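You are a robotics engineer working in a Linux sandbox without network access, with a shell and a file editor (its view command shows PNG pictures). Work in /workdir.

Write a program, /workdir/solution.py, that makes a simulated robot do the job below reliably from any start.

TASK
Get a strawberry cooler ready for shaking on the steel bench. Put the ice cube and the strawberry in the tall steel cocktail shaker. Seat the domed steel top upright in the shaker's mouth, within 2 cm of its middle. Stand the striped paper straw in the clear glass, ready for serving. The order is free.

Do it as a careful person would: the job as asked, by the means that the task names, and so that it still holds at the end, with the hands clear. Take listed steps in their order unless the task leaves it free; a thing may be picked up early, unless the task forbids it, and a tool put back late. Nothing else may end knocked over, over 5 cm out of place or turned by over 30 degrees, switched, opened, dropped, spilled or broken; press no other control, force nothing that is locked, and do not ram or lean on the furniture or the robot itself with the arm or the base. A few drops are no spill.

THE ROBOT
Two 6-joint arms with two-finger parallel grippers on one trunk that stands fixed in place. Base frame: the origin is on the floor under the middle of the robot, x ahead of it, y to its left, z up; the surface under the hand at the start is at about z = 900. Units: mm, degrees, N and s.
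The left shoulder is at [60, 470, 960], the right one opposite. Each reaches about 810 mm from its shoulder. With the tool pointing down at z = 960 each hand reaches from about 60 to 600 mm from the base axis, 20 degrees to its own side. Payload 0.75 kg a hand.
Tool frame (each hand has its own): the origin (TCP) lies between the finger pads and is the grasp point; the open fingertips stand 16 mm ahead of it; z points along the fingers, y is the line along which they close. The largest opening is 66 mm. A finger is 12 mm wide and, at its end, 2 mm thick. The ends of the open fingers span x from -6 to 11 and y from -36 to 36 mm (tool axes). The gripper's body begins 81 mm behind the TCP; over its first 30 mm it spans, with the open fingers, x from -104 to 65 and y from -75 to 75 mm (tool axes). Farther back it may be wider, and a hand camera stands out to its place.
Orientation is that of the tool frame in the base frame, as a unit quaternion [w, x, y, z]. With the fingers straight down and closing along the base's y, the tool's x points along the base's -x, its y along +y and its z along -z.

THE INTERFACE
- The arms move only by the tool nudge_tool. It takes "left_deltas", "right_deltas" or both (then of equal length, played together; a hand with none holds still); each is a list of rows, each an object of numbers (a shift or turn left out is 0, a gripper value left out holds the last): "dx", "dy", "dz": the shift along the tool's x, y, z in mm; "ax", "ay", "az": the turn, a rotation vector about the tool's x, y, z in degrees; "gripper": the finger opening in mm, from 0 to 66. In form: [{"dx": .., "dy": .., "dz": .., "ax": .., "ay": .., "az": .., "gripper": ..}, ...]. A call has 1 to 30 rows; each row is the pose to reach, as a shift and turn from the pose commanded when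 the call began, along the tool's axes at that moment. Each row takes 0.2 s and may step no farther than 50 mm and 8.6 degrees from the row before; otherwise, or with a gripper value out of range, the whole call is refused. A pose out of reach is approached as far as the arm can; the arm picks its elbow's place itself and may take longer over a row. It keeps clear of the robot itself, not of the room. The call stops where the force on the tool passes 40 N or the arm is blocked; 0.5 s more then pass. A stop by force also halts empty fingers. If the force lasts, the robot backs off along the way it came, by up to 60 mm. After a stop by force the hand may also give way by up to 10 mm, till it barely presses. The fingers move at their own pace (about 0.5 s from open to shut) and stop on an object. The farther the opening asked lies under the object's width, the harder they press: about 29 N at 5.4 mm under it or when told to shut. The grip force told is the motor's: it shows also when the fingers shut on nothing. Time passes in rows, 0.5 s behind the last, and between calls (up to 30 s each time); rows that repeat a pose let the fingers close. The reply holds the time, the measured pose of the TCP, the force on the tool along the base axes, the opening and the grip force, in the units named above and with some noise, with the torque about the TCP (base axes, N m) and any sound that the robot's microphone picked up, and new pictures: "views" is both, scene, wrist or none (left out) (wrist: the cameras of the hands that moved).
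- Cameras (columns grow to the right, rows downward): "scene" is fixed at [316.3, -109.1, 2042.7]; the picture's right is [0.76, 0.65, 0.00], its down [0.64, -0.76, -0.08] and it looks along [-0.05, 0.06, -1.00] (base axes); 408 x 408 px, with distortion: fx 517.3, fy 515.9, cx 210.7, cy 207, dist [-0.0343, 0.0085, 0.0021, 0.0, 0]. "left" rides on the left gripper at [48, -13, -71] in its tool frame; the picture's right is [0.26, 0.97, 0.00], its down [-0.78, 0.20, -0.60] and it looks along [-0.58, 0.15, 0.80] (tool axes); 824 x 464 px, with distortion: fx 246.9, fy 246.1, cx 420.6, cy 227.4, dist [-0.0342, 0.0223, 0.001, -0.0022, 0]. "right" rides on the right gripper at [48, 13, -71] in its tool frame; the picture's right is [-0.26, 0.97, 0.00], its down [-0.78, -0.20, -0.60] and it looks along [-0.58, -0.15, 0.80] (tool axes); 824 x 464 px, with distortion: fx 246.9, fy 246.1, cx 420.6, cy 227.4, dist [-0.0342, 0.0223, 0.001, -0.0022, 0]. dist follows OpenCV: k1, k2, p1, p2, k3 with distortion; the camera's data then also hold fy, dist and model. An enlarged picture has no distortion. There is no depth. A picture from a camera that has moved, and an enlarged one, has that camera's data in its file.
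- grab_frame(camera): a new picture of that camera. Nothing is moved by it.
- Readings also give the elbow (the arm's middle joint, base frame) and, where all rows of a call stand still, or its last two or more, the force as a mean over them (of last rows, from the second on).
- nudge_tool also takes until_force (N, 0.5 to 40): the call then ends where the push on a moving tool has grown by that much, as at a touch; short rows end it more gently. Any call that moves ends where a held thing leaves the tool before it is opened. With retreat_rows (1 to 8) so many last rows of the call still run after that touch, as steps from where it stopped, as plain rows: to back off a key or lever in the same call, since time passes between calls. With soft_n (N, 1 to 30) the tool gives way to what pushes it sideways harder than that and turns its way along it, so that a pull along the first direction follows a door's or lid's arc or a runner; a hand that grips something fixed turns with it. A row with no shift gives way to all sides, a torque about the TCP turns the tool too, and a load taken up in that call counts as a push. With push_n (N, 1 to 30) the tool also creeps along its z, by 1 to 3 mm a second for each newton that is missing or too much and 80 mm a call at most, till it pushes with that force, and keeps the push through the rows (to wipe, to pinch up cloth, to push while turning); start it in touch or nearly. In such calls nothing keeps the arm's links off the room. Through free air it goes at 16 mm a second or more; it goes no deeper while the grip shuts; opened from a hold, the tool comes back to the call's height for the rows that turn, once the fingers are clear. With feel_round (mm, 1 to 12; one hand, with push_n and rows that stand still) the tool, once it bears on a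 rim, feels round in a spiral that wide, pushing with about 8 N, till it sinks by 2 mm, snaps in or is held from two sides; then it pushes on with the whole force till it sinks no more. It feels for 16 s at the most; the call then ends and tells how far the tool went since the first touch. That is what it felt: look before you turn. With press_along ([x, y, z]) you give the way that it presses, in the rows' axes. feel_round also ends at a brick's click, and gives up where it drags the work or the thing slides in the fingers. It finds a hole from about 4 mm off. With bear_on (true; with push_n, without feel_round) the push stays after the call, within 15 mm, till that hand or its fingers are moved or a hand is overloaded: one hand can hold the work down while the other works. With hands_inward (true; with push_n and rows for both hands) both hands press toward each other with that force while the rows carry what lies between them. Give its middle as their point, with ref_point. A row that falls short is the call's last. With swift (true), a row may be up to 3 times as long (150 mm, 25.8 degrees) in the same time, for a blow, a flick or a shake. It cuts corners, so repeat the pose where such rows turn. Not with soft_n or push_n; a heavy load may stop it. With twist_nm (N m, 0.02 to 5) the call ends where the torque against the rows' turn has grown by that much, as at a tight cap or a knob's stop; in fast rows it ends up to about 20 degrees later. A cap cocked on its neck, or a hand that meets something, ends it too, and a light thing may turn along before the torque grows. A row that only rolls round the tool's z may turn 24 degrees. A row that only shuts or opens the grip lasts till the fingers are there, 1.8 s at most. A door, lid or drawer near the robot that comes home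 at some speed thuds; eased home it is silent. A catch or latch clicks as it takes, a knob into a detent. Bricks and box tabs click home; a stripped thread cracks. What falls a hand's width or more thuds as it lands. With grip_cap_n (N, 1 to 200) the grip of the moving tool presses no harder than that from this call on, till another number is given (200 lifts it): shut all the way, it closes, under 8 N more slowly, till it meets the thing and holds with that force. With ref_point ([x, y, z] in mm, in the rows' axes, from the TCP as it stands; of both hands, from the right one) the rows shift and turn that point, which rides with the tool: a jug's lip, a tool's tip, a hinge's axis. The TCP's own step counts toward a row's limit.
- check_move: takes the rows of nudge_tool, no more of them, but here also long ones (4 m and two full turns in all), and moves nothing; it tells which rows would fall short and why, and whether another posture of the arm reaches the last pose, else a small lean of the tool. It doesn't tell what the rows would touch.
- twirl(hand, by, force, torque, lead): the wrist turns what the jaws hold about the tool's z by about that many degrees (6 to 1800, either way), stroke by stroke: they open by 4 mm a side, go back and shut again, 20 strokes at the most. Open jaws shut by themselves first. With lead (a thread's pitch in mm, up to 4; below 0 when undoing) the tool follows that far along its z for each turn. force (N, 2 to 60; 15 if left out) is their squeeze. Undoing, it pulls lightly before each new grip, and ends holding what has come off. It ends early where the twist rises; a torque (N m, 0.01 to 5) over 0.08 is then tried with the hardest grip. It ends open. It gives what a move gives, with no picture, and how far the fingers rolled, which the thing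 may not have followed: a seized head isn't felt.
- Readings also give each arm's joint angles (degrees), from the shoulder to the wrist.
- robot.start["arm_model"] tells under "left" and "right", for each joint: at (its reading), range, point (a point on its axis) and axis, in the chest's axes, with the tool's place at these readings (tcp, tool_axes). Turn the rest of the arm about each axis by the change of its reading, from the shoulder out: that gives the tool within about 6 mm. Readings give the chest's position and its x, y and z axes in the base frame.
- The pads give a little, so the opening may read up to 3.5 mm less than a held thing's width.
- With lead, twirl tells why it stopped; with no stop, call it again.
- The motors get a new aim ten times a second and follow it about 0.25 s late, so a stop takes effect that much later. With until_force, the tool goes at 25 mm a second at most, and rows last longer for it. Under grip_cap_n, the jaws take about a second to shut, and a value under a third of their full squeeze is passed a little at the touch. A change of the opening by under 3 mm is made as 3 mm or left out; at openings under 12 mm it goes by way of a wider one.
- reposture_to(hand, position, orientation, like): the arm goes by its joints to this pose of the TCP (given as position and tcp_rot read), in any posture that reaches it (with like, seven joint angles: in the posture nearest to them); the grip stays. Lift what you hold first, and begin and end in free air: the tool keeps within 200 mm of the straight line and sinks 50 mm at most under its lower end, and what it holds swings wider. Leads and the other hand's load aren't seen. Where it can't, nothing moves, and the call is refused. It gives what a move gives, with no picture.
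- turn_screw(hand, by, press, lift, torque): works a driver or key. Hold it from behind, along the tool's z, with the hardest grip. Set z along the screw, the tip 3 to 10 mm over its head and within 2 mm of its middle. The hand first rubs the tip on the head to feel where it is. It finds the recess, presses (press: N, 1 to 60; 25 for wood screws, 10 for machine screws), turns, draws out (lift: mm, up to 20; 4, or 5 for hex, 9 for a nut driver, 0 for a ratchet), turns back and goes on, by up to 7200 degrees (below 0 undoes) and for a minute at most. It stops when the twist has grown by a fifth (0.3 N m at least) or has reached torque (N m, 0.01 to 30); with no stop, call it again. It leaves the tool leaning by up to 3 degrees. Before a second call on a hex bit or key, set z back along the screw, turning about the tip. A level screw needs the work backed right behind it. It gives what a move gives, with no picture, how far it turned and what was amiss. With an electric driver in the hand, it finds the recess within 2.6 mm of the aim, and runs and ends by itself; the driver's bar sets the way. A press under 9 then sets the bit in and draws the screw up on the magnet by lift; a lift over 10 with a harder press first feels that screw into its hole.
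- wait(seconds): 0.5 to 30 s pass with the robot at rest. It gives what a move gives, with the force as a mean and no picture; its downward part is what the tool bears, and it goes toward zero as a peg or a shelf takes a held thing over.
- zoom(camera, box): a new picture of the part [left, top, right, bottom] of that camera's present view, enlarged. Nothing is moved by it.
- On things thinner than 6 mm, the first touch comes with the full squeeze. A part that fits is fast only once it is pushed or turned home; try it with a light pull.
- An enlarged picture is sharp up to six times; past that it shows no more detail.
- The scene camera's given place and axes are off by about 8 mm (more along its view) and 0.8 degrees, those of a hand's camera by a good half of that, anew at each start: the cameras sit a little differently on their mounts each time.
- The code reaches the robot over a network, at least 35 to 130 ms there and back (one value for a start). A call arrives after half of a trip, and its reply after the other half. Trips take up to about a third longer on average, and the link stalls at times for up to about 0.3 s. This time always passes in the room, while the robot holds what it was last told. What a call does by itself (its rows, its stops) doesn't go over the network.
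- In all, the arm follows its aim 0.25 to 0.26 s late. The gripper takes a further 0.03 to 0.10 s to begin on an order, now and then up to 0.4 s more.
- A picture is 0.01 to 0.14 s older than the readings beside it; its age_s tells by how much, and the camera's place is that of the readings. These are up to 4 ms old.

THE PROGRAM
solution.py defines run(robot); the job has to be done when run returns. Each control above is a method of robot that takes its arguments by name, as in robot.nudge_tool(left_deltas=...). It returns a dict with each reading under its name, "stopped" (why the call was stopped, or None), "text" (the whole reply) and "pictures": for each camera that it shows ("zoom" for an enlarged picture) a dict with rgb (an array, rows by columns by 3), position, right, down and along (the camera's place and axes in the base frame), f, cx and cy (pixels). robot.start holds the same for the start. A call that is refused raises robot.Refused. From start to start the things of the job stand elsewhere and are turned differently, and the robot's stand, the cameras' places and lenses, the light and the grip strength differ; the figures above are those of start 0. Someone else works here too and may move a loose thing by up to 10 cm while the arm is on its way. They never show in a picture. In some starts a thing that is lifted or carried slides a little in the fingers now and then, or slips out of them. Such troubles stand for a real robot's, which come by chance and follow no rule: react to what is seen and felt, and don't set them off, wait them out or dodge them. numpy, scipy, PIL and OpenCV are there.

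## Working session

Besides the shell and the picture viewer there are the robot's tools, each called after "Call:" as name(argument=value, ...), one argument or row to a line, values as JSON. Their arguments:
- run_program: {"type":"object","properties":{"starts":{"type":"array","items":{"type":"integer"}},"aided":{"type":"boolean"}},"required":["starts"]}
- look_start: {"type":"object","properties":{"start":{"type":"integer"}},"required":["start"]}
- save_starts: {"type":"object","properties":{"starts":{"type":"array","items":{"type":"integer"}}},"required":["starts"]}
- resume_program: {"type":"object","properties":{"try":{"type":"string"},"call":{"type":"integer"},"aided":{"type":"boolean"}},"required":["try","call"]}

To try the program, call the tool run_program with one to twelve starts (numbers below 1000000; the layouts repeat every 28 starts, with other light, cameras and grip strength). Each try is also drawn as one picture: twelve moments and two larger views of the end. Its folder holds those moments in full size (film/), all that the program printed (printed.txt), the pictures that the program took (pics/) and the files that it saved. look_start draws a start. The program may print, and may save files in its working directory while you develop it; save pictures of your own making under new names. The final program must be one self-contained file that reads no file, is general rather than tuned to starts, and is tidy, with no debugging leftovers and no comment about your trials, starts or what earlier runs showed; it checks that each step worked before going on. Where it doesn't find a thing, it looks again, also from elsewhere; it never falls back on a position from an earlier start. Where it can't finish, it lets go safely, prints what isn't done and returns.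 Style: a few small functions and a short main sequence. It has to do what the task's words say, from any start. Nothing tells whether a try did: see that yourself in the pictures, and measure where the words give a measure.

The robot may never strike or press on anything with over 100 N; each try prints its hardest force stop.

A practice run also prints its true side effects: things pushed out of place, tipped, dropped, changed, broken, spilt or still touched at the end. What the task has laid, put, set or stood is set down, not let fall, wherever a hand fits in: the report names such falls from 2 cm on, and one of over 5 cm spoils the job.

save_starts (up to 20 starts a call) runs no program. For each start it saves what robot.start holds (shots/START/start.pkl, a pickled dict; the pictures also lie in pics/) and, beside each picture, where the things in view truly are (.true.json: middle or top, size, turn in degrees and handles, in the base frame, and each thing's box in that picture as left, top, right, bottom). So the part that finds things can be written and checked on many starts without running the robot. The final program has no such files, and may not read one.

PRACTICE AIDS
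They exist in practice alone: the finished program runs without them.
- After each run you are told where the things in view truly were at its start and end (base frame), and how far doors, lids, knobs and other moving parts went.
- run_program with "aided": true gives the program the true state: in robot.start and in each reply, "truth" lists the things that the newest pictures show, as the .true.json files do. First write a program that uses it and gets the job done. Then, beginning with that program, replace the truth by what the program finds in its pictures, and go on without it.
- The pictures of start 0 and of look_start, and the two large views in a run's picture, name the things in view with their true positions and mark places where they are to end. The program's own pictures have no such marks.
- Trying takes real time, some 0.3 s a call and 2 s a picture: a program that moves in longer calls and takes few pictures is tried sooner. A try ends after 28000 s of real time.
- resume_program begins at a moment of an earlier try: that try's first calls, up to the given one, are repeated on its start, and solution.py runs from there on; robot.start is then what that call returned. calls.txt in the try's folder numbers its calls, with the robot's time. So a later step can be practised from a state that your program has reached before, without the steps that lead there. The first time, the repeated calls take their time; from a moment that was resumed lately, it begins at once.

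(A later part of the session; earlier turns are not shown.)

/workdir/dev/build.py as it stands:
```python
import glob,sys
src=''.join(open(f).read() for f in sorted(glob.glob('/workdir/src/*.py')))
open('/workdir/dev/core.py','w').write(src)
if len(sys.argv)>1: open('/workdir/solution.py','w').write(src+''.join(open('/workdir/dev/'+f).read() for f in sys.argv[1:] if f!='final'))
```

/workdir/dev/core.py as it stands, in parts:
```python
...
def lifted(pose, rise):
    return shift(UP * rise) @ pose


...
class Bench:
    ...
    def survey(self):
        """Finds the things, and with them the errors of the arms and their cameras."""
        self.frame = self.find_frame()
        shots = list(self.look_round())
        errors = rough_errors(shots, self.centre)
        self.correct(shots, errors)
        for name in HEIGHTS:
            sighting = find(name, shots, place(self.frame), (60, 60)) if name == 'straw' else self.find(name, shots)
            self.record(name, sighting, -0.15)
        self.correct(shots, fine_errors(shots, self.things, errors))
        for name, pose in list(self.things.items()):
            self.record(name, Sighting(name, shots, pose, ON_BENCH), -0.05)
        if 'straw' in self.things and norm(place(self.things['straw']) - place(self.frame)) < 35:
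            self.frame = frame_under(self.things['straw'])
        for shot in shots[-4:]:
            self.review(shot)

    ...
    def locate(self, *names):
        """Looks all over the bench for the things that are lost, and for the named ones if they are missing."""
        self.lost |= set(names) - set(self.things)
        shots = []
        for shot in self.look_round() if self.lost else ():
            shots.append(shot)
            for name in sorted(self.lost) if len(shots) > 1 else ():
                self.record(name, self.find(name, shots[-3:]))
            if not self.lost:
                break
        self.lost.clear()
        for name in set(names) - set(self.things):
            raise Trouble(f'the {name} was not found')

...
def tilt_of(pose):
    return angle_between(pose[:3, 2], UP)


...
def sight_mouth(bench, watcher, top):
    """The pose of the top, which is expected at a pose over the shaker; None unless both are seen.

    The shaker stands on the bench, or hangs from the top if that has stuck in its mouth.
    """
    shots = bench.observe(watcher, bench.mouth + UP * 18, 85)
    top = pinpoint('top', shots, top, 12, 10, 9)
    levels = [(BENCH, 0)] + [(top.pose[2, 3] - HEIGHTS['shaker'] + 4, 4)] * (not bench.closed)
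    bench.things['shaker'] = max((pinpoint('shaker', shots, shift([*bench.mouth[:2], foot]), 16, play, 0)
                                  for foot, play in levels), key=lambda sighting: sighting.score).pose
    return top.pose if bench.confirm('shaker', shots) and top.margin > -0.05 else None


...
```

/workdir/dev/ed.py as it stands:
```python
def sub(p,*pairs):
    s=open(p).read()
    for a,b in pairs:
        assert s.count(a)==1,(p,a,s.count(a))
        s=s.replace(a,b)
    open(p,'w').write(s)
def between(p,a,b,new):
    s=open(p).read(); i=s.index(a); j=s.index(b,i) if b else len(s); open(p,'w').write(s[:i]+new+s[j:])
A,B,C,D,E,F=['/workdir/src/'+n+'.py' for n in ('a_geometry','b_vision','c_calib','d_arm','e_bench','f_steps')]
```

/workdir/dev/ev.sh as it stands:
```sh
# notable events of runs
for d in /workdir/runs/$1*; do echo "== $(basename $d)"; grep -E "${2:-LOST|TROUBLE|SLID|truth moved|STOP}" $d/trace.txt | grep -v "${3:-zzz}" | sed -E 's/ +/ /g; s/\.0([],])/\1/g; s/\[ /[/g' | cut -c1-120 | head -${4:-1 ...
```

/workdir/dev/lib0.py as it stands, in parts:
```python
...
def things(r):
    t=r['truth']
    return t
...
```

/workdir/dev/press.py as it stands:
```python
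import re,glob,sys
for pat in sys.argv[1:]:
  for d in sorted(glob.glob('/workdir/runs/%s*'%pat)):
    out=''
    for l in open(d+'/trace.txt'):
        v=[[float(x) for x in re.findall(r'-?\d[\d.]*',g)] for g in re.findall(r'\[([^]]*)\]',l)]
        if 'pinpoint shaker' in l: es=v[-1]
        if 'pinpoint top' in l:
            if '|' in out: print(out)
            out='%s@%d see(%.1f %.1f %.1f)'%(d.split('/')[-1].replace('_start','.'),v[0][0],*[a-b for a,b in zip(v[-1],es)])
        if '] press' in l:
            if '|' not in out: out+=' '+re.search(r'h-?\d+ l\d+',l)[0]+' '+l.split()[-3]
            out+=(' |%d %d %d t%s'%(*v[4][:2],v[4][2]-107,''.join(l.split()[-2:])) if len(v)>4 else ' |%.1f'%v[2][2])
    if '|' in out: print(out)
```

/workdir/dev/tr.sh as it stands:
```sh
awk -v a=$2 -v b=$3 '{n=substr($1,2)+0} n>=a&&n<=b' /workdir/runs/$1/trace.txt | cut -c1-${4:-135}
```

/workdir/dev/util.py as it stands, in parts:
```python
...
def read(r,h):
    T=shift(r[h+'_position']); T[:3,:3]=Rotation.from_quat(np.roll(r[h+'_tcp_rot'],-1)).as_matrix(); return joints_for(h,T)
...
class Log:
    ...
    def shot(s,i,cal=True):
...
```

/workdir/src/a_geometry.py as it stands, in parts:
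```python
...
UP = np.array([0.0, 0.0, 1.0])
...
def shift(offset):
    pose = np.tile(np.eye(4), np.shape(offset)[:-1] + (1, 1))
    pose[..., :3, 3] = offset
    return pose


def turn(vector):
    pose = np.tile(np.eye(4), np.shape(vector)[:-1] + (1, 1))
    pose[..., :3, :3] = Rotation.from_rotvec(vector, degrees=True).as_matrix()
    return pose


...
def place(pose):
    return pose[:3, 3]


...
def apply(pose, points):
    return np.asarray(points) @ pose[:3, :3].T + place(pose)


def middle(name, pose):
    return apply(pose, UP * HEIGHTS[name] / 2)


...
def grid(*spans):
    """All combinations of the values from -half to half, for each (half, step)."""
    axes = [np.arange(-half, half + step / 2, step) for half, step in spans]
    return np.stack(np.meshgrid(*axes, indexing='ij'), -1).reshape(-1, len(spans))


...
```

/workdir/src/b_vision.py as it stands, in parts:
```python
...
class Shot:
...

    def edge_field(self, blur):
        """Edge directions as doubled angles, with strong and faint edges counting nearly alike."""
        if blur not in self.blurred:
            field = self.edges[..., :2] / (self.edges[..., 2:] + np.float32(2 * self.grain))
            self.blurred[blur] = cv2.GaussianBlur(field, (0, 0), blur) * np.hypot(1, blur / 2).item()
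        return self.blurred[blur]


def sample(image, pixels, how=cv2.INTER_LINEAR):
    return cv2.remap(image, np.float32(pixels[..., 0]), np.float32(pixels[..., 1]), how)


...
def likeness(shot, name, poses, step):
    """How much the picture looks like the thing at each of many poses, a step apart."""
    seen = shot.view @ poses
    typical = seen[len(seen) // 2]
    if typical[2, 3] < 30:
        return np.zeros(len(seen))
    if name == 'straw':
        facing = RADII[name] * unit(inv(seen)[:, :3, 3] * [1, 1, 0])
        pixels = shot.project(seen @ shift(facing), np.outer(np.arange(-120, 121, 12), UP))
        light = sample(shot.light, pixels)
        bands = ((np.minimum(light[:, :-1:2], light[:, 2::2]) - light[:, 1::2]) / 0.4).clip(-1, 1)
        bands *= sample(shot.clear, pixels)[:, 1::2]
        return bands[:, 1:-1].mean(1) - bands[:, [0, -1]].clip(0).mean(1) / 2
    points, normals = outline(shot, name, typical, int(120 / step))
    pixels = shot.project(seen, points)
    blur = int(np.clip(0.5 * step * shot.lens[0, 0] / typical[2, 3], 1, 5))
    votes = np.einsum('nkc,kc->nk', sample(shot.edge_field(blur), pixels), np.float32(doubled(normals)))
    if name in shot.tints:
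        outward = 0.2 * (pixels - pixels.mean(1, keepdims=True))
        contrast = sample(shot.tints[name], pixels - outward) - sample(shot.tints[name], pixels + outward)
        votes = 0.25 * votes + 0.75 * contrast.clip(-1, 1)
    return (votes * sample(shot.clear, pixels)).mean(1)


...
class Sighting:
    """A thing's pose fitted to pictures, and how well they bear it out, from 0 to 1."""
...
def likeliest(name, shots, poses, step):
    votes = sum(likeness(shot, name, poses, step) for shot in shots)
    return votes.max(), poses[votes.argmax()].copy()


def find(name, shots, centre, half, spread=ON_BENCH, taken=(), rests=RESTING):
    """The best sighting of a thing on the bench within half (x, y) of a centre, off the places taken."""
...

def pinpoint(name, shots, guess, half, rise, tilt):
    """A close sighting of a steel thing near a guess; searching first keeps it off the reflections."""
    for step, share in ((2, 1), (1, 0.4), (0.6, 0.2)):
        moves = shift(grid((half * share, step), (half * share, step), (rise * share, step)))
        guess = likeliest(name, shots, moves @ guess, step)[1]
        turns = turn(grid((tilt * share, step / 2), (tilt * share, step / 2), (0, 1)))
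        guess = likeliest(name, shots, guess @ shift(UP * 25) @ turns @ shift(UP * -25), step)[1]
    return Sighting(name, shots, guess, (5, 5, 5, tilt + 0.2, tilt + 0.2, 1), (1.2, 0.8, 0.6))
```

Call:
run_program(
  starts=[6,8,12,44,46,47,48,49,51,52,53,55],
  aided=true,
)

```text
start 6: the program ran to its end; ended at 491 s after 235 calls; force stops 0; side effects: none; picture: runs/040_start6/film.png
truly, at the start (base frame, mm): ice cube middle [393.0, -133.0, 912.0], turned -23.0 degrees; cocktail shaker middle [474.0, -89.0, 971.0], turned 174.0 degrees; hulled strawberry middle [335.0, -110.0, 916.0], turned -89.0 degrees; shaker top middle [463.0, -260.0, 946.0], turned 46.0 degrees; paper straw middle [326.0, 27.0, 904.0], turned -85.0 degrees; water glass top [422.0, 185.0, 912.0], turned 78.0 degrees; probe thermometer middle [406.0, 430.0, 909.0], turned -85.0 degrees; microwave door middle [526.0, 357.0, 1051.0], turned to 0.0 degrees (shut 0.0, open 100.0); mini oven temperature dial middle [635.0, -495.0, 1093.0], turned to 0.0 degrees (shut 0.0, open 270.0); mini oven timer dial middle [635.0, -495.0, 994.0], turned to 0.0 degrees (shut 0.0, open 270.0); water glass middle [422.0, 185.0, 949.0], turned 78.0 degrees; mini oven door middle [630.0, -274.0, 1044.0], turned to -0.0 degrees (shut 0.0, open 88.0); soup bowl middle [317.0, 824.0, 926.0], turned -84.0 degrees; microwave time dial middle [522.0, 111.0, 1057.0], turned to 0.0 degrees (shut 0.0, open 330.0)
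truly, at the end (base frame, mm): cocktail shaker middle [475.0, -88.0, 971.0], turned 174.0 degrees; shaker top middle [475.0, -87.0, 1078.0], turned 93.0 degrees; paper straw middle [393.0, 192.0, 999.0], turned 62.0 degrees; water glass top [422.0, 185.0, 912.0], turned 78.0 degrees; probe thermometer middle [406.0, 430.0, 909.0], turned -85.0 degrees; microwave door middle [526.0, 357.0, 1051.0], turned to 0.0 degrees (shut 0.0, open 100.0); water glass middle [422.0, 185.0, 949.0], turned 78.0 degrees; mini oven temperature dial middle [635.0, -495.0, 1093.0], turned to 0.0 degrees (shut 0.0, open 270.0); microwave time dial middle [522.0, 111.0, 1057.0], turned to 0.0 degrees (shut 0.0, open 330.0); mini oven door middle [630.0, -274.0, 1044.0], turned to -0.0 degrees (shut 0.0, open 88.0); mini oven timer dial middle [635.0, -495.0, 994.0], turned to 0.0 degrees (shut 0.0, open 270.0); microwave stop button middle [529.0, 133.0, 950.0], slid to -0.0 (shut 0.0, open 2.0)
truly, parts that move: microwave door turns from 0 (shut) to 100 (open) degrees: 0 at the start, 0 to 0 on the way, 0 at the end; mini oven temperature dial turns from 0 (shut) to 270 (open) degrees: 0 at the start, 0 to 0 on the way, 0 at the end; mini oven timer dial turns from 0 (shut) to 270 (open) degrees: 0 at the start, 0 to 0 on the way, 0 at the end; mini oven door turns from 0 (shut) to 88 (open) degrees: -0 at the start, -0 to -0 on the way, -0 at the end; microwave time dial turns from 0 (shut) to 330 (open) degrees: 0 at the start, 0 to 0 on the way, 0 at the end; microwave stop button slides from 0 (shut) to 2 (open) mm: -0 at the start, -0 to -0 on the way, -0 at the end; microwave start button slides from 0 (shut) to 2 (open) mm: -0 at the start, -0 to -0 on the way, -0 at the end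; microwave turntable turns from 0 (shut) to 90 (open) degrees: 0 at the start, 0 to 0 on the way, 0 at the end

start 8: the simulator could not run this start; take another

start 12: the simulator could not run this start; take another

start 44: the program ran to its end; ended at 399 s after 190 calls; force stops 0; side effects: none; picture: runs/040_start44/film.png
truly, at the start (base frame, mm): ice cube middle [281.0, -225.0, 912.0], turned 5.0 degrees; cocktail shaker middle [372.0, -196.0, 971.0], turned -92.0 degrees; hulled strawberry middle [295.0, -100.0, 916.0], turned 150.0 degrees; shaker top middle [304.0, -329.0, 946.0], turned 167.0 degrees; paper straw middle [329.0, -50.0, 904.0], turned -96.0 degrees; water glass top [418.0, 39.0, 912.0], turned 23.0 degrees; probe thermometer middle [482.0, 331.0, 909.0], turned -96.0 degrees; microwave door middle [586.0, 236.0, 1051.0], turned to 0.0 degrees (shut 0.0, open 100.0); soup bowl middle [467.0, 735.0, 926.0], turned -95.0 degrees; microwave time dial middle [536.0, -4.0, 1057.0], turned to 0.0 degrees (shut 0.0, open 330.0); mini oven door middle [571.0, -403.0, 1044.0], turned to -0.0 degrees (shut 0.0, open 88.0); water glass middle [418.0, 39.0, 949.0], turned 23.0 degrees
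truly, at the end (base frame, mm): cocktail shaker middle [372.0, -196.0, 971.0], turned -92.0 degrees; shaker top middle [372.0, -196.0, 1078.0], turned 176.0 degrees; paper straw middle [406.0, 67.0, 998.0], turned 18.0 degrees; water glass top [418.0, 39.0, 912.0], turned 23.0 degrees; probe thermometer middle [482.0, 331.0, 909.0], turned -96.0 degrees; mini oven door middle [571.0, -403.0, 1044.0], turned to -0.0 degrees (shut 0.0, open 88.0); mini oven temperature dial middle [535.0, -620.0, 1093.0], turned to 0.0 degrees (shut 0.0, open 270.0); microwave door middle [586.0, 236.0, 1051.0], turned to 0.0 degrees (shut 0.0, open 100.0); mini oven timer dial middle [535.0, -620.0, 994.0], turned to 0.0 degrees (shut 0.0, open 270.0)
truly, parts that move: microwave door turns from 0 (shut) to 100 (open) degrees: 0 at the start, 0 to 0 on the way, 0 at the end; microwave time dial turns from 0 (shut) to 330 (open) degrees: 0 at the start, 0 to 0 on the way, 0 at the end; mini oven door turns from 0 (shut) to 88 (open) degrees: -0 at the start, -0 to -0 on the way, -0 at the end; microwave start button slides from 0 (shut) to 2 (open) mm: -0 at the start, -0 to -0 on the way, -0 at the end; microwave stop button slides from 0 (shut) to 2 (open) mm: -0 at the start, -0 to -0 on the way, -0 at the end; mini oven temperature dial turns from 0 (shut) to 270 (open) degrees: 0 at the start, 0 to 0 on the way, 0 at the end; mini oven timer dial turns from 0 (shut) to 270 (open) degrees: 0 at the start, 0 to 0 on the way, 0 at the end; microwave turntable turns from 0 (shut) to 90 (open) degrees: 0 at the start, 0 to 0 on the way, 0 at the end

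start 46: the program ran to its end; ended at 403 s after 194 calls; force stops 0; side effects: none; picture: runs/040_start46/film.png
truly, at the start (base frame, mm): ice cube middle [363.0, -318.0, 912.0], turned -47.0 degrees; cocktail shaker middle [542.0, -103.0, 971.0], turned -95.0 degrees; hulled strawberry middle [469.0, -82.0, 916.0], turned 92.0 degrees; shaker top middle [470.0, -216.0, 946.0], turned -175.0 degrees; paper straw middle [412.0, 1.0, 904.0], turned -96.0 degrees; water glass top [555.0, 134.0, 912.0], turned 76.0 degrees; mini oven temperature dial middle [614.0, -570.0, 1093.0], turned to 0.0 degrees (shut 0.0, open 270.0); probe thermometer middle [568.0, 382.0, 909.0], turned -96.0 degrees; mini oven timer dial middle [614.0, -570.0, 994.0], turned to 0.0 degrees (shut 0.0, open 270.0); mini oven door middle [652.0, -353.0, 1044.0], turned to -0.0 degrees (shut 0.0, open 88.0); microwave door middle [671.0, 286.0, 1051.0], turned to 0.0 degrees (shut 0.0, open 100.0)
truly, at the end (base frame, mm): cocktail shaker middle [543.0, -103.0, 971.0], turned -95.0 degrees; shaker top middle [543.0, -103.0, 1078.0], turned -139.0 degrees; paper straw middle [526.0, 141.0, 998.0], turned 70.0 degrees; water glass top [555.0, 134.0, 912.0], turned 76.0 degrees; probe thermometer middle [568.0, 382.0, 909.0], turned -96.0 degrees; mini oven temperature dial middle [614.0, -570.0, 1093.0], turned to 0.0 degrees (shut 0.0, open 270.0); mini oven door middle [652.0, -353.0, 1044.0], turned to -0.0 degrees (shut 0.0, open 88.0); mini oven timer dial middle [614.0, -570.0, 994.0], turned to 0.0 degrees (shut 0.0, open 270.0)
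truly, parts that move: mini oven temperature dial turns from 0 (shut) to 270 (open) degrees: 0 at the start, 0 to 0 on the way, 0 at the end; mini oven timer dial turns from 0 (shut) to 270 (open) degrees: 0 at the start, 0 to 0 on the way, 0 at the end; mini oven door turns from 0 (shut) to 88 (open) degrees: -0 at the start, -0 to -0 on the way, -0 at the end; microwave door turns from 0 (shut) to 100 (open) degrees: 0 at the start, 0 to 0 on the way, 0 at the end; microwave time dial turns from 0 (shut) to 330 (open) degrees: 0 at the start, 0 to 0 on the way, 0 at the end; microwave start button slides from 0 (shut) to 2 (open) mm: -0 at the start, -0 to -0 on the way, -0 at the end; microwave stop button slides from 0 (shut) to 2 (open) mm: -0 at the start, -0 to -0 on the way, -0 at the end; microwave turntable turns from 0 (shut) to 90 (open) degrees: 0 at the start, 0 to 0 on the way, 0 at the end

start 47: the program ran to its end; ended at 486 s after 259 calls; force stops 0; side effects: none; picture: runs/040_start47/film.png
truly, at the start (base frame, mm): ice cube middle [368.0, -211.0, 912.0], turned -155.0 degrees; cocktail shaker middle [519.0, -182.0, 971.0], turned -172.0 degrees; hulled strawberry middle [433.0, -165.0, 916.0], turned -46.0 degrees; shaker top middle [485.0, -344.0, 946.0], turned -84.0 degrees; paper straw middle [418.0, -29.0, 904.0], turned -97.0 degrees; water glass top [516.0, 119.0, 912.0], turned -116.0 degrees; probe thermometer middle [579.0, 349.0, 909.0], turned -97.0 degrees
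truly, at the end (base frame, mm): cocktail shaker middle [525.0, -190.0, 971.0], turned -171.0 degrees; shaker top middle [524.0, -189.0, 1079.0], turned -31.0 degrees; paper straw middle [505.0, 148.0, 999.0], turned 33.0 degrees; water glass top [516.0, 119.0, 912.0], turned -116.0 degrees; probe thermometer middle [579.0, 349.0, 909.0], turned -97.0 degrees; mini oven temperature dial middle [612.0, -603.0, 1093.0], turned to 0.0 degrees (shut 0.0, open 270.0); mini oven door middle [653.0, -386.0, 1044.0], turned to -0.0 degrees (shut 0.0, open 88.0); water glass middle [516.0, 119.0, 949.0], turned -116.0 degrees; mini oven timer dial middle [612.0, -603.0, 994.0], turned to 0.0 degrees (shut 0.0, open 270.0)
truly, parts that move: mini oven door turns from 0 (shut) to 88 (open) degrees: -0 at the start, -0 to -0 on the way, -0 at the end; microwave time dial turns from 0 (shut) to 330 (open) degrees: 0 at the start, 0 to 0 on the way, 0 at the end; mini oven temperature dial turns from 0 (shut) to 270 (open) degrees: 0 at the start, 0 to 0 on the way, 0 at the end; microwave start button slides from 0 (shut) to 2 (open) mm: -0 at the start, -0 to -0 on the way, -0 at the end; mini oven timer dial turns from 0 (shut) to 270 (open) degrees: 0 at the start, 0 to 0 on the way, 0 at the end; microwave stop button slides from 0 (shut) to 2 (open) mm: -0 at the start, -0 to -0 on the way, -0 at the end; microwave door turns from 0 (shut) to 100 (open) degrees: 0 at the start, 0 to 0 on the way, 0 at the end; microwave turntable turns from 0 (shut) to 90 (open) degrees: 0 at the start, 0 to 0 on the way, 0 at the end

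start 48: the program ran to its end; ended at 1245 s after 318 calls; force stops 0; side effects: none; picture: runs/040_start48/film.png
truly, at the start (base frame, mm): ice cube middle [343.0, -250.0, 912.0], turned -153.0 degrees; cocktail shaker middle [467.0, -44.0, 971.0], turned 5.0 degrees; hulled strawberry middle [349.0, -153.0, 916.0], turned -67.0 degrees; shaker top middle [472.0, -253.0, 946.0], turned -9.0 degrees; paper straw middle [366.0, 49.0, 904.0], turned -90.0 degrees; water glass top [496.0, 175.0, 912.0], turned 13.0 degrees; probe thermometer middle [480.0, 444.0, 909.0], turned -90.0 degrees; microwave door middle [593.0, 360.0, 1051.0], turned to 0.0 degrees (shut 0.0, open 100.0); mini oven temperature dial middle [629.0, -497.0, 1093.0], turned to 0.0 degrees (shut 0.0, open 270.0); mini oven timer dial middle [629.0, -497.0, 994.0], turned to 0.0 degrees (shut 0.0, open 270.0); mini oven door middle [643.0, -277.0, 1044.0], turned to -0.0 degrees (shut 0.0, open 88.0); water glass middle [496.0, 175.0, 949.0], turned 13.0 degrees
truly, at the end (base frame, mm): cocktail shaker middle [467.0, -43.0, 971.0], turned 5.0 degrees; shaker top middle [467.0, -43.0, 1078.0], turned 42.0 degrees; paper straw middle [478.0, 197.0, 1000.0], turned 42.0 degrees; water glass top [496.0, 175.0, 912.0], turned 13.0 degrees; probe thermometer middle [480.0, 444.0, 909.0], turned -90.0 degrees; microwave door middle [593.0, 360.0, 1051.0], turned to 0.0 degrees (shut 0.0, open 100.0); mini oven temperature dial middle [629.0, -497.0, 1093.0], turned to 0.0 degrees (shut 0.0, open 270.0); water glass middle [496.0, 175.0, 949.0], turned 13.0 degrees; mini oven timer dial middle [629.0, -497.0, 994.0], turned to 0.0 degrees (shut 0.0, open 270.0);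 mini oven door middle [643.0, -277.0, 1044.0], turned to -0.0 degrees (shut 0.0, open 88.0); microwave time dial middle [568.0, 116.0, 1057.0], turned to 0.0 degrees (shut 0.0, open 330.0)
truly, parts that move: microwave door turns from 0 (shut) to 100 (open) degrees: 0 at the start, 0 to 0 on the way, 0 at the end; mini oven temperature dial turns from 0 (shut) to 270 (open) degrees: 0 at the start, 0 to 0 on the way, 0 at the end; mini oven timer dial turns from 0 (shut) to 270 (open) degrees: 0 at the start, 0 to 0 on the way, 0 at the end; mini oven door turns from 0 (shut) to 88 (open) degrees: -0 at the start, -0 to -0 on the way, -0 at the end; microwave time dial turns from 0 (shut) to 330 (open) degrees: 0 at the start, 0 to 0 on the way, 0 at the end; microwave start button slides from 0 (shut) to 2 (open) mm: -0 at the start, -0 to -0 on the way, -0 at the end; microwave stop button slides from 0 (shut) to 2 (open) mm: -0 at the start, -0 to -0 on the way, -0 at the end; microwave turntable turns from 0 (shut) to 90 (open) degrees: 0 at the start, 0 to 0 on the way, 0 at the end
trouble: the straw is not where it should be
trouble: the straw was not found
trouble: the straw was not found
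trouble: the straw was not found
not done: stand the straw in the glass

start 49: the simulator could not run this start; take another

start 51: the simulator could not run this start; take another

start 52: the program ran to its end; ended at 556 s after 270 calls; force stops 0; side effects: none; picture: runs/040_start52/film.png
truly, at the start (base frame, mm): ice cube middle [311.0, -44.0, 912.0], turned -43.0 degrees; cocktail shaker middle [492.0, -26.0, 971.0], turned 21.0 degrees; hulled strawberry middle [317.0, -149.0, 916.0], turned -84.0 degrees; shaker top middle [503.0, -169.0, 946.0], turned -33.0 degrees; paper straw middle [343.0, 43.0, 904.0], turned -86.0 degrees; water glass top [351.0, 163.0, 912.0], turned -171.0 degrees; probe thermometer middle [432.0, 445.0, 909.0], turned -86.0 degrees; microwave door middle [550.0, 369.0, 1051.0], turned to 0.0 degrees (shut 0.0, open 100.0); mini oven temperature dial middle [640.0, -485.0, 1093.0], turned to 0.0 degrees (shut 0.0, open 270.0); mini oven timer dial middle [640.0, -485.0, 994.0], turned to 0.0 degrees (shut 0.0, open 270.0); water glass middle [351.0, 163.0, 949.0], turned -171.0 degrees; mini oven door middle [640.0, -264.0, 1044.0], turned to -0.0 degrees (shut 0.0, open 88.0); microwave time dial middle [541.0, 123.0, 1057.0], turned to 0.0 degrees (shut 0.0, open 330.0); soup bowl middle [351.0, 841.0, 926.0], turned -85.0 degrees
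truly, at the end (base frame, mm): cocktail shaker middle [492.0, -25.0, 971.0], turned 21.0 degrees; shaker top middle [492.0, -25.0, 1078.0], turned -3.0 degrees; paper straw middle [326.0, 181.0, 999.0], turned 84.0 degrees; water glass top [351.0, 163.0, 912.0], turned -171.0 degrees; probe thermometer middle [432.0, 445.0, 909.0], turned -86.0 degrees; microwave door middle [550.0, 369.0, 1051.0], turned to 0.0 degrees (shut 0.0, open 100.0); water glass middle [351.0, 163.0, 949.0], turned -171.0 degrees; mini oven temperature dial middle [640.0, -485.0, 1093.0], turned to 0.0 degrees (shut 0.0, open 270.0); microwave time dial middle [541.0, 123.0, 1057.0], turned to 0.0 degrees (shut 0.0, open 330.0); mini oven door middle [640.0, -264.0, 1044.0], turned to -0.0 degrees (shut 0.0, open 88.0); mini oven timer dial middle [640.0, -485.0, 994.0], turned to 0.0 degrees (shut 0.0, open 270.0)
truly, parts that move: microwave door turns from 0 (shut) to 100 (open) degrees: 0 at the start, 0 to 0 on the way, 0 at the end; mini oven temperature dial turns from 0 (shut) to 270 (open) degrees: 0 at the start, 0 to 0 on the way, 0 at the end; mini oven timer dial turns from 0 (shut) to 270 (open) degrees: 0 at the start, 0 to 0 on the way, 0 at the end; mini oven door turns from 0 (shut) to 88 (open) degrees: -0 at the start, -0 to -0 on the way, -0 at the end; microwave time dial turns from 0 (shut) to 330 (open) degrees: 0 at the start, 0 to 0 on the way, 0 at the end; microwave start button slides from 0 (shut) to 2 (open) mm: -0 at the start, -0 to -0 on the way, -0 at the end; microwave stop button slides from 0 (shut) to 2 (open) mm: -0 at the start, -0 to -0 on the way, -0 at the end; microwave turntable turns from 0 (shut) to 90 (open) degrees: 0 at the start, 0 to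 0 on the way, 0 at the end

start 53: the program ran to its end; ended at 497 s after 243 calls; force stops 0; side effects: none; picture: runs/040_start53/film.png
truly, at the start (base frame, mm): ice cube middle [291.0, -40.0, 912.0], turned -100.0 degrees; cocktail shaker middle [408.0, -63.0, 971.0], turned -82.0 degrees; hulled strawberry middle [327.0, -93.0, 916.0], turned 7.0 degrees; shaker top middle [477.0, -210.0, 946.0], turned -19.0 degrees; paper straw middle [315.0, 78.0, 904.0], turned -84.0 degrees; water glass top [359.0, 201.0, 912.0], turned -25.0 degrees; microwave door middle [509.0, 411.0, 1051.0], turned to 0.0 degrees (shut 0.0, open 100.0); probe thermometer middle [388.0, 483.0, 909.0], turned -84.0 degrees; mini oven temperature dial middle [632.0, -438.0, 1093.0], turned to 0.0 degrees (shut 0.0, open 270.0); water glass middle [359.0, 201.0, 949.0], turned -25.0 degrees; mini oven timer dial middle [632.0, -438.0, 994.0], turned to 0.0 degrees (shut 0.0, open 270.0); microwave time dial middle [509.0, 165.0, 1057.0], turned to 0.0 degrees (shut 0.0, open 330.0); microwave stop button middle [516.0, 188.0, 950.0], slid to -0.0 (shut 0.0, open 2.0); mini oven door middle [624.0, -218.0, 1044.0], turned to -0.0 degrees (shut 0.0, open 88.0); microwave start button middle [520.0, 144.0, 950.0], slid to -0.0 (shut 0.0, open 2.0); microwave turntable middle [689.0, 421.0, 949.0], turned to 0.0 degrees (shut 0.0, open 90.0)
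truly, at the end (base frame, mm): cocktail shaker middle [402.0, -64.0, 971.0], turned -85.0 degrees; shaker top middle [402.0, -67.0, 1085.0], turned -41.0 degrees; paper straw middle [386.0, 188.0, 999.0], turned 80.0 degrees; water glass top [359.0, 201.0, 912.0], turned -25.0 degrees; microwave door middle [509.0, 411.0, 1051.0], turned to 0.0 degrees (shut 0.0, open 100.0); probe thermometer middle [388.0, 483.0, 909.0], turned -84.0 degrees; water glass middle [359.0, 201.0, 949.0], turned -25.0 degrees; microwave time dial middle [509.0, 165.0, 1057.0], turned to 0.0 degrees (shut 0.0, open 330.0); mini oven temperature dial middle [632.0, -438.0, 1093.0], turned to 0.0 degrees (shut 0.0, open 270.0); microwave stop button middle [516.0, 188.0, 950.0], slid to -0.0 (shut 0.0, open 2.0); mini oven timer dial middle [632.0, -438.0, 994.0], turned to 0.0 degrees (shut 0.0, open 270.0); mini oven door middle [624.0, -218.0, 1044.0], turned to -0.0 degrees (shut 0.0, open 88.0); microwave start button middle [520.0, 144.0, 950.0], slid to -0.0 (shut 0.0, open 2.0)
truly, parts that move: microwave door turns from 0 (shut) to 100 (open) degrees: 0 at the start, 0 to 0 on the way, 0 at the end; mini oven temperature dial turns from 0 (shut) to 270 (open) degrees: 0 at the start, 0 to 0 on the way, 0 at the end; mini oven timer dial turns from 0 (shut) to 270 (open) degrees: 0 at the start, 0 to 0 on the way, 0 at the end; microwave time dial turns from 0 (shut) to 330 (open) degrees: 0 at the start, 0 to 0 on the way, 0 at the end; microwave stop button slides from 0 (shut) to 2 (open) mm: -0 at the start, -0 to -0 on the way, -0 at the end; mini oven door turns from 0 (shut) to 88 (open) degrees: -0 at the start, -0 to -0 on the way, -0 at the end; microwave start button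 slides from 0 (shut) to 2 (open) mm: -0 at the start, -0 to -0 on the way, -0 at the end; microwave turntable turns from 0 (shut) to 90 (open) degrees: 0 at the start, 0 to 0 on the way, 0 at the end

start 55: the program ran to its end; ended at 436 s after 220 calls; force stops 0; side effects: none; picture: runs/040_start55/film.png
truly, at the start (base frame, mm): ice cube middle [380.0, -279.0, 912.0], turned 101.0 degrees; cocktail shaker middle [404.0, -56.0, 971.0], turned -15.0 degrees; hulled strawberry middle [294.0, -63.0, 916.0], turned -110.0 degrees; shaker top middle [464.0, -291.0, 946.0], turned 13.0 degrees; paper straw middle [322.0, 17.0, 904.0], turned -89.0 degrees; water glass top [396.0, 147.0, 912.0], turned 31.0 degrees; probe thermometer middle [430.0, 413.0, 909.0], turned -89.0 degrees; microwave door middle [545.0, 331.0, 1051.0], turned to 0.0 degrees (shut 0.0, open 100.0); mini oven temperature dial middle [593.0, -526.0, 1093.0], turned to 0.0 degrees (shut 0.0, open 270.0); mini oven timer dial middle [593.0, -526.0, 994.0], turned to 0.0 degrees (shut 0.0, open 270.0); mini oven door middle [604.0, -305.0, 1044.0], turned to -0.0 degrees (shut 0.0, open 88.0); water glass middle [396.0, 147.0, 949.0], turned 31.0 degrees; soup bowl middle [369.0, 812.0, 926.0], turned -88.0 degrees
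truly, at the end (base frame, mm): cocktail shaker middle [405.0, -56.0, 971.0], turned -14.0 degrees; shaker top middle [405.0, -56.0, 1078.0], turned 56.0 degrees; paper straw middle [380.0, 172.0, 998.0], turned 48.0 degrees; water glass top [396.0, 147.0, 912.0], turned 31.0 degrees; probe thermometer middle [430.0, 413.0, 909.0], turned -89.0 degrees; microwave door middle [545.0, 331.0, 1051.0], turned to 0.0 degrees (shut 0.0, open 100.0); mini oven temperature dial middle [593.0, -526.0, 1093.0], turned to 0.0 degrees (shut 0.0, open 270.0); water glass middle [396.0, 147.0, 949.0], turned 31.0 degrees; mini oven door middle [604.0, -305.0, 1044.0], turned to -0.0 degrees (shut 0.0, open 88.0); mini oven timer dial middle [593.0, -526.0, 994.0], turned to 0.0 degrees (shut 0.0, open 270.0); microwave time dial middle [523.0, 86.0, 1057.0], turned to 0.0 degrees (shut 0.0, open 330.0)
truly, parts that move: microwave door turns from 0 (shut) to 100 (open) degrees: 0 at the start, 0 to 0 on the way, 0 at the end; mini oven temperature dial turns from 0 (shut) to 270 (open) degrees: 0 at the start, 0 to 0 on the way, 0 at the end; mini oven timer dial turns from 0 (shut) to 270 (open) degrees: 0 at the start, 0 to 0 on the way, 0 at the end; mini oven door turns from 0 (shut) to 88 (open) degrees: -0 at the start, -0 to -0 on the way, -0 at the end; microwave time dial turns from 0 (shut) to 330 (open) degrees: 0 at the start, 0 to 0 on the way, 0 at the end; microwave start button slides from 0 (shut) to 2 (open) mm: -0 at the start, -0 to -0 on the way, -0 at the end; microwave stop button slides from 0 (shut) to 2 (open) mm: -0 at the start, -0 to -0 on the way, -0 at the end; microwave turntable turns from 0 (shut) to 90 (open) degrees: 0 at the start, 0 to 0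 on the way, 0 at the end
```

```bash
cd /workdir; ls -d runs/040*; ls runs/040_start8 runs/040_start49 2>&1 | head; free -m; sh dev/ev.sh 040 "LOST|TROUBLE|SLID|truth moved|STOP|end;" "moved ice\|moved strawberry.*, 9[0-9][0-9]\] [1-9]" 9; python3 dev/press.py 040; grep -h shows runs/040*/trace.txt | cut -d' ' -f4,6- | tr '\n' ';'
```

```text
runs/040_start12
runs/040_start44
runs/040_start46
runs/040_start47
runs/040_start48
runs/040_start49
runs/040_start51
runs/040_start52
runs/040_start53
runs/040_start55
runs/040_start6
runs/040_start8
runs/040_start49:
pics
printed.txt
solution.py

runs/040_start8:
pics
printed.txt
solution.py
               total        used        free      shared  buff/cache   available
Mem:            3984         355        3553          13         301        3629
Swap:              0           0           0
== 040_start12
== 040_start44
[52 134s] SLID ice [-0.1 1.5 -9. ] in tool [3. 1.2 8.5] tilt 9 grip 23.40 8.00
[160 336s] SLID straw [-3.3 -5.5 -2.9] in tool [5.1 -2. 4.3] tilt 59 grip 7.40 3.90
[161 342s] SLID straw [2.5 -5.8 3.6] in tool [5.4 -0.4 4.9] tilt 19 grip 7.40 3.60
[171 358s] SLID straw [2.5 1.6 -0.5] in tool [-0.7 -2.9 -0.4] tilt 16 grip 7.40 3.60
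[190 399s] end; real 1646.17 cpu 151.38
== 040_start46
[52 125s] SLID ice [-0.2 3.3 -1.7] in tool [-0.4 2.7 2.6] tilt 21 grip 23.50 7.40
[132 280s] SLID top [0.2 -3. -1.8] in tool [2.5 -2.5 -0.5] tilt 1 grip 45.40 33.20
[164 338s] SLID straw [0.8 4.2 -2.5] in tool [4.6 -0.5 1.8] tilt 79 grip 7.30 4.30
[165 344s] SLID straw [3.3 -1.5 4. ] in tool [4.9 0.8 2.1] tilt 19 grip 7.30 3.60
[175 360s] SLID straw [-1.4 2. -1.9] in tool [-2.4 -1.7 -1. ] tilt 15 grip 7.30 3.80
[194 403s] end; real 1676.56 cpu 154.34
== 040_start47
[151 296s] truth moved shaker [520, -181, 971] [521, -187, 971] 0
[151 296s] truth moved strawberry [535, -188, 933] [536, -193, 932] 54
[180 342s] truth moved shaker [521, -187, 971] [525, -190, 971] 0
[180 342s] truth moved strawberry [536, -193, 932] [539, -196, 932] 54
[230 425s] SLID straw [-3.8 -2.1 0. ] in tool [4.3 -0. 0.2] tilt 58 grip 7.30 3.80
[231 431s] SLID straw [-0.2 -2.4 4.2] in tool [4.6 1.4 0.6] tilt 17 grip 7.30 3.80
[241 446s] SLID straw [0.6 0.1 0.5] in tool [0.6 -0.6 -0. ] tilt 16 grip 7.30 4.00
[259 486s] end; real 1844.13 cpu 161.23
== 040_start48
[45 111s] LOST ice [19] score 0.04 vis 1.00 err [8.2 63.6 1.3]
[220 453s] TROUBLE the straw is not where it should be
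[253 705s] TROUBLE the straw was not found
[285 961s] TROUBLE the straw was not found
[317 1227s] TROUBLE the straw was not found
[318 1244s] end; real 3038.55 cpu 657.08
== 040_start49
== 040_start51
== 040_start52
[51 119s] SLID ice [1.7 1.3 -3. ] in tool [-0.9 -0.3 3.5] tilt 0 grip 23.40 8.10
[104 226s] truth moved top [503, -169, 946] [414, -178, 947] 0
[105 226s] LOST top [36] score 0.08 vis 0.64 err [88.2 9.9 -0.2]
[105 226s] LOST straw [36] score -0.02 vis 0.66 err [0.6 0.3 0.7]
[131 301s] SLID top [0. 2.9 -2.8] in tool [1. 1.8 3.4] tilt 2 grip 44.10 32.50
[141 318s] SLID top [0.1 -0.7 -0.9] in tool [1. -0.5 0.2] tilt 1 grip 44.10 33.10
[252 515s] SLID straw [-0.1 3.2 -2.3] in tool [-2.1 -2.9 -1.5] tilt 16 grip 7.30 4.10
[270 556s] end; real 1923.13 cpu 176.03
== 040_start53
[147 318s] truth moved shaker [410, -60, 972] [403, -63, 971] 0
[147 318s] truth moved strawberry [421, -64, 917] [415, -65, 916] 108
[159 337s] SLID top [-4.1 8. 3.4] in tool [-3.7 8.8 -1.2] tilt 7 grip 44.60 31.80
[178 368s] truth moved top [402, -61, 1087] [402, -67, 1085] 13
[243 497s] end; real 1828.73 cpu 155.51
== 040_start55
[220 435s] end; real 1694.87 cpu 151.12
== 040_start6
[67 174s] SLID ice [0.1 3.3 -1.7] in tool [-1.8 1.2 3. ] tilt 0 grip 23.40 10.90
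[145 324s] SLID top [0.2 -3.9 -2.1] in tool [3.1 -3.1 -0.3] tilt 2 grip 44.90 20.90
[159 347s] SLID top [-0.7 -0.4 -0.5] in tool [0.9 0.3 -0.2] tilt 1 grip 44.50 20.10
[235 491s] end; real 1809.36 cpu 169.19
== 040_start8
ice True 0.09 0.64;strawberry True 0.60 0.66;ice True 0.06 0.70;strawberry True 0.67 0.71;ice True 0.13 0.64;strawberry True 0.65 0.78;ice True 0.08 0.72;strawberry True 0.73 0.72;ice True 0.08 0.69;strawberry True 0.76 0.72;ice True 0.16 0.64;strawberry True 0.74 0.72;ice True 0.12 0.60;strawberry True 0.53 0.65;ice True 0.06 0.63;strawberry True 0.64 0.65;grep: /workdir/runs/040_start12/trace.txt: No such file or directory
grep: /workdir/runs/040_start49/trace.txt: No such file or directory
grep: /workdir/runs/040_start51/trace.txt: No such file or directory
grep: /workdir/runs/040_start8/trace.txt: No such file or directory
Traceback (most recent call last):
  File "/workdir/dev/press.py", line 5, in <module>
    for l in open(d+'/trace.txt'):
             ~~~~^^^^^^^^^^^^^^^^
FileNotFoundError: [Errno 2] No such file or directory: '/workdir/runs/040_start12/trace.txt'
```

```bash
cd /workdir && dmesg 2>/dev/null | grep -iE "killed process" | tail -4 | cut -c1-170; ls runs/040_start8/pics | wc -l;  ls runs/040_start49/pics | wc -l; rm -r runs/040_start{8,12,49,51}; df -h /workdir | tail -1; python3 dev/press.py 040; sh dev/tr.sh 040_start53 140 190 150 | sed -E 's/ +/ /g' | grep -vE "travel|plan|straw"
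```

```text
38
38
/dev/vda        252G  3.6G   78G   5% /
[141 308s] move right [ 407. -64. 1126.] h50 l41 off [ 0.8 0.1 -0. ] [-1.3, 0.3, -9.0]
[142 310s] press [ 407. -64. 1122.] h50 l41 off [ 0.8 -0.7 1.3] [14.3, 14.6, 7.8] true [ 3. 1. 118.] tilts y13 1 0
[143 312s] press [ 407. -64. 1119.] h50 l41 off [0.6 1.4 2. ] [2.0, 2.4, 6.9] true [ 2. 3. 116.] tilts y13 3 1
[144 313s] press [ 407. -64. 1116.] h50 l41 off [-0.6 1.6 3.1] [7.5, 8.3, 16.6] true [ 0. 2. 113.] tilts y13 6 3
[145 315s] press [ 407. -64. 1113.] h50 l41 off [0.5 2.1 6.3] [6.0, 8.1, 16.4] true [ 1. 3. 113.] tilts y13 6 3
[146 316s] press [ 407. -64. 1110.] h50 l41 off [1. 2.2 9.1] [7.9, 9.9, 19.0] true [ 1. 3. 113.] tilts y13 5 3
[147 318s] truth moved ice [398.0, -54.0, 917.0] [392.0, -55.0, 916.0] 180
[147 318s] truth moved shaker [410.0, -60.0, 972.0] [403.0, -63.0, 971.0] 0
[147 318s] move right [ 407. -64. 1138.] h50 l41 off [ 0.1 2. -2.5] [-13.9, -14.2, -12.9]
[149 322s] move right [ 407. -63. 1138.] h40 l41 off [-0.6 1.1 -1.2] [11.7, 18.6, 9.8]
[158 334s] pinpoint top [49, 51, 53] score 0.40 [ 412.8 -69.4 1053.2] tilt [0.6 1.9] err [ 4.3 -7.7 -3.3] 6
[158 334s] pinpoint shaker [49, 51, 53] score 0.65 [402.6 -62.9 899.6] tilt [-0.1 -0.3] err [ 0.4 0.9 -0.4] 0
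[158 334s] pinpoint shaker [49, 51, 53] score 0.25 [403.6 -62.2 916.2] tilt [-0.1 0.1] err [ 1.4 2. 16.2] 0
[158 334s] confirm shaker [49, 51, 53] score 0.65 vis 2.11 err [ 0.5 0.9 -0.6]
[159 337s] SLID top [-4.1 8. 3.4] in tool [-3.7 8.8 -1.2] tilt 7 grip 44.60 31.80
[159 337s] move right [ 395. -58. 1134.] h41 l42 off [-0.4 -0.8 0. ] [11.6, 16.9, 8.8]
[164 345s] move right [ 395. -58. 1129.] h41 l42 off [-0.5 0.3 -0.1] [-8.9, -10.8, -9.0]
[165 346s] press [ 395. -58. 1125.] h41 l42 off [-0.5 0.8 -0.3] [2.0, 4.4, 6.6] true [ -4. 10. 121.] tilts y3 8 0
[166 348s] press [ 395. -58. 1122.] h41 l42 off [0.6 0.9 1.5] [2.5, 2.7, 5.8] true [ -3. 10. 119.] tilts y3 7 0
[167 350s] press [ 395. -58. 1119.] h41 l42 off [-0.7 1.2 2.9] [10.0, 15.7, 4.5] true [ -4. 10. 117.] tilts y2 5 2
[168 351s] press [ 395. -58. 1116.] h41 l42 off [0.6 0.8 5.4] [5.8, 6.2, 12.9] true [ -2. 10. 117.] tilts y2 4 1
[169 353s] press [ 395. -58. 1113.] h41 l42 off [1.6 1.4 8.3] [5.9, 6.4, 11.6] true [ -2. 10. 117.] tilts y2 4 1
[170 354s] press [ 395. -58. 1110.] h41 l42 off [ 1.6 1.2 11.3] [9.2, 13.0, 19.5] true [ -2. 10. 117.] tilts y2 4 1
[171 356s] press [ 395. -58. 1107.] h41 l42 off [ 2.2 1. 14. ] [7.9, 12.3, 19.2] true [ -1. 10. 117.] tilts y2 4 1
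[172 358s] press [ 395. -58. 1104.] h41 l42 off [ 1.5 0.3 16.9] [6.6, 8.0, 18.0] true [ -2. 9. 117.] tilts y2 5 1
[173 359s] press [ 395. -58. 1101.] h41 l42 off [ 1.5 -0.2 19.9] [9.5, 10.4, 22.7] true [ -2. 9. 117.] tilts y1 5 1
[174 361s] press [ 395. -58. 1098.] h41 l42 off [ 1.8 -0. 22.7] [8.5, 10.6, 25.1] true [ -1. 9. 117.] tilts y1 5 1
[175 363s] press [ 395. -58. 1095.] h41 l42 off [ 1.3 -0.7 25.7] [7.4, 7.9, 23.2] true [ -2. 9. 117.] tilts y1 5 1
[177 366s] grip right 66 -> 65.50 0.30
[178 368s] truth moved top [402.0, -61.0, 1087.0] [402.0, -67.0, 1085.0] 13
[178 368s] move right [ 358. -92. 1170.] h42 l46 off [ 0.2 0.3 -0.7] [7.8, 9.4, 3.1]
[187 382s] pinpoint top [55, 57, 59] score 0.39 [ 402.7 -62.7 1037.4] tilt [-1.5 -0.2] err [ 0.4 5.3 -1.1] 13
[187 382s] pinpoint shaker [55, 57, 59] score 0.46 [402.2 -63.5 899.7] tilt [-0.1 -0.3] err [ 1. 1.3 -0.3] 0
[187 382s] confirm shaker [55, 57, 59] score 0.46 vis 2.11 err [ 1. 1.3 -0.3]
[190 393s] grip left 30 -> 30.00 0.00Traceback (most recent call last):
  File "/workdir/dev/press.py", line 10, in <module>
    out='%s@%d see(%.1f %.1f %.1f)'%(d.split('/')[-1].replace('_start','.'),v[0][0],*[a-b for a,b in zip(v[-1],es)])
                                                                                                               ^^
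NameError: name 'es' is not defined
```

```bash
cd /workdir && cat > dev/t.py <<'E'
from ed import *
between(B,'def pinpoint',None,'''def pinpoint(name, shots, guess, half, rise, tilt=0):
    """A close sighting of a steel thing near a guess; searching first keeps it off the reflections."""
    def tilted(pose, most, step):
        turns = grid((most, step), (most, step), (0, 1))
        return pose @ shift(UP * 25) @ turn(turns[norm(turns, axis=1) <= 1.1 * most]) @ shift(UP * -25)

    def shifted(pose, half, rise, step):
        return likeliest(name, shots, shift(grid((half, step), (half, step), (rise, step))) @ pose, step)

    def narrowed(pose):
        for step in (1.5, 1, 0.6):
            pose = likeliest(name, shots, tilted(pose, min(tilt, 3 * step), step / 2), step)[1]
            pose = shifted(pose, 3 * step, min(rise, 3 * step), step)[1]
        return Sighting(name, shots, pose, (5, 5, 5, tilt + 0.2, tilt + 0.2, 1), (1.2, 0.8, 0.6))

    peaks = sorted((shifted(pose, half, rise, 2) for pose in tilted(guess, tilt, 4)), key=lambda peak: -peak[0])
    return max((narrowed(pose) for _, pose in peaks[:6]), key=lambda sighting: sighting.score)
''')
sub(F,("top, 12, 10, 9)","top, 14, 10, 16)"),("16, play, 0)","16, play)"))
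between(B,'    def edge_field','def sample','''    def directions(self, pixels, blur):
        """Edge directions near pixels as doubled angles, with strong and faint edges counting nearly alike."""
        if blur not in self.blurred:
            field = self.edges[..., :2] / (self.edges[..., 2:] + np.float32(2 * self.grain))
            self.blurred[blur] = cv2.GaussianBlur(field, (0, 0), blur)[::blur, ::blur] * np.hypot(1, blur / 2).item()
        return sample(self.blurred[blur], pixels / blur)


''')
sub(B,("sample(shot.edge_field(blur), pixels)","shot.directions(pixels, blur)"))
sub(E,('''            shots.append(shot)
            for name in sorted''','''            shots = shots[-2:] + [shot]
            for name in sorted'''),('self.find(name, shots[-3:])','self.find(name, shots)'))
E
python3 dev/t.py; cat > dev/tops.py <<'E'
from util import *
import re
R=[]
for d in sorted(sum([glob.glob('/workdir/runs/%s*'%p) for p in sys.argv[1:]],[])):
    L=Log(d); t=open(d+'/trace.txt').read()
    for ids,sc in re.findall(r'pinpoint top (\[.*?\]) score (\S+)',t):
        S=[L.shot(i) for i in eval(ids)]; T=S[-1].truth; tt,ts=np.array(T['top']['centre']),np.array(T['shaker']['centre'])
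        held=[a for a in S[0].e['arms'] if a[2]=='top']
        g=S[0].things.get('shaker')
        if g is None: continue
        g=shift(place(g)*[1,1,0]+UP*900); top=held[0][1]@held[0][3] if held else lifted(g,132); t0=time.time()
        a=pinpoint('shaker',S,g,16,0); c=pinpoint('top',S,top,14,10,16)
        e=middle('top',c.pose)-apply(a.pose,UP*142)-(tt-ts-UP*71); e0=middle('top',c.pose)-place(a.pose)*[1,1,0]-UP*971-(tt-ts)
        if norm(e)>2.2 or c.score<.52: print(d[-11:],ids,bool(held),'%.2f %s>%.2f'%(a.score,sc,c.score),e,'tilt %.0f/%d'%(tilt_of(c.pose),T['top']['tilt']),'%.0fs'%(time.time()-t0))
        if ts[2]<973 and held and T['top']['tilt']<9: R.append([e,e0])
R=np.array(R); np.set_printoptions(precision=2); print(len(R),R.mean(0),R.std(0))
E
python3 dev/tops.py 026 037 038 040
```

```text
026_start26 [66, 68, 70] False 0.46 0.60>0.63 [ 1.2 -1.5 -1.4] tilt 2/0 1s
037_start14 [94, 96, 98] False 0.49 0.67>0.67 [ 2.6 -2.2 -1.1] tilt 3/0 1s
/037_start8 [97, 99, 101] True 0.24 0.53>0.56 [-8.2  9.1 21.2] tilt 6/5 1s
/038_start8 [31, 33, 35] True 0.52 0.41>0.45 [-11.8   8.4   4. ] tilt 18/15 1s
040_start46 [40, 42, 44] True 0.80 0.58>0.57 [0.3 1.5 1.8] tilt 1/1 1s
040_start47 [52, 54, 56] True 0.69 0.61>0.62 [-0.9  1.2  2.3] tilt 5/5 1s
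040_start47 [58, 60, 62] True 0.84 0.62>0.65 [-0.4  1.5  1.8] tilt 2/1 1s
040_start52 [57, 59, 61] False 0.48 0.57>0.56 [ 1.8 -0.6  1.2] tilt 1/0 1s
/040_start6 [59, 61, 63] False 0.46 0.59>0.59 [ 1.4 -2.   0.9] tilt 1/0 1s
37 [[ 0.1   0.05  0.67]
 [-0.14 -0.04  0.53]] [[0.65 0.84 0.74]
 [0.79 1.08 0.77]]
```

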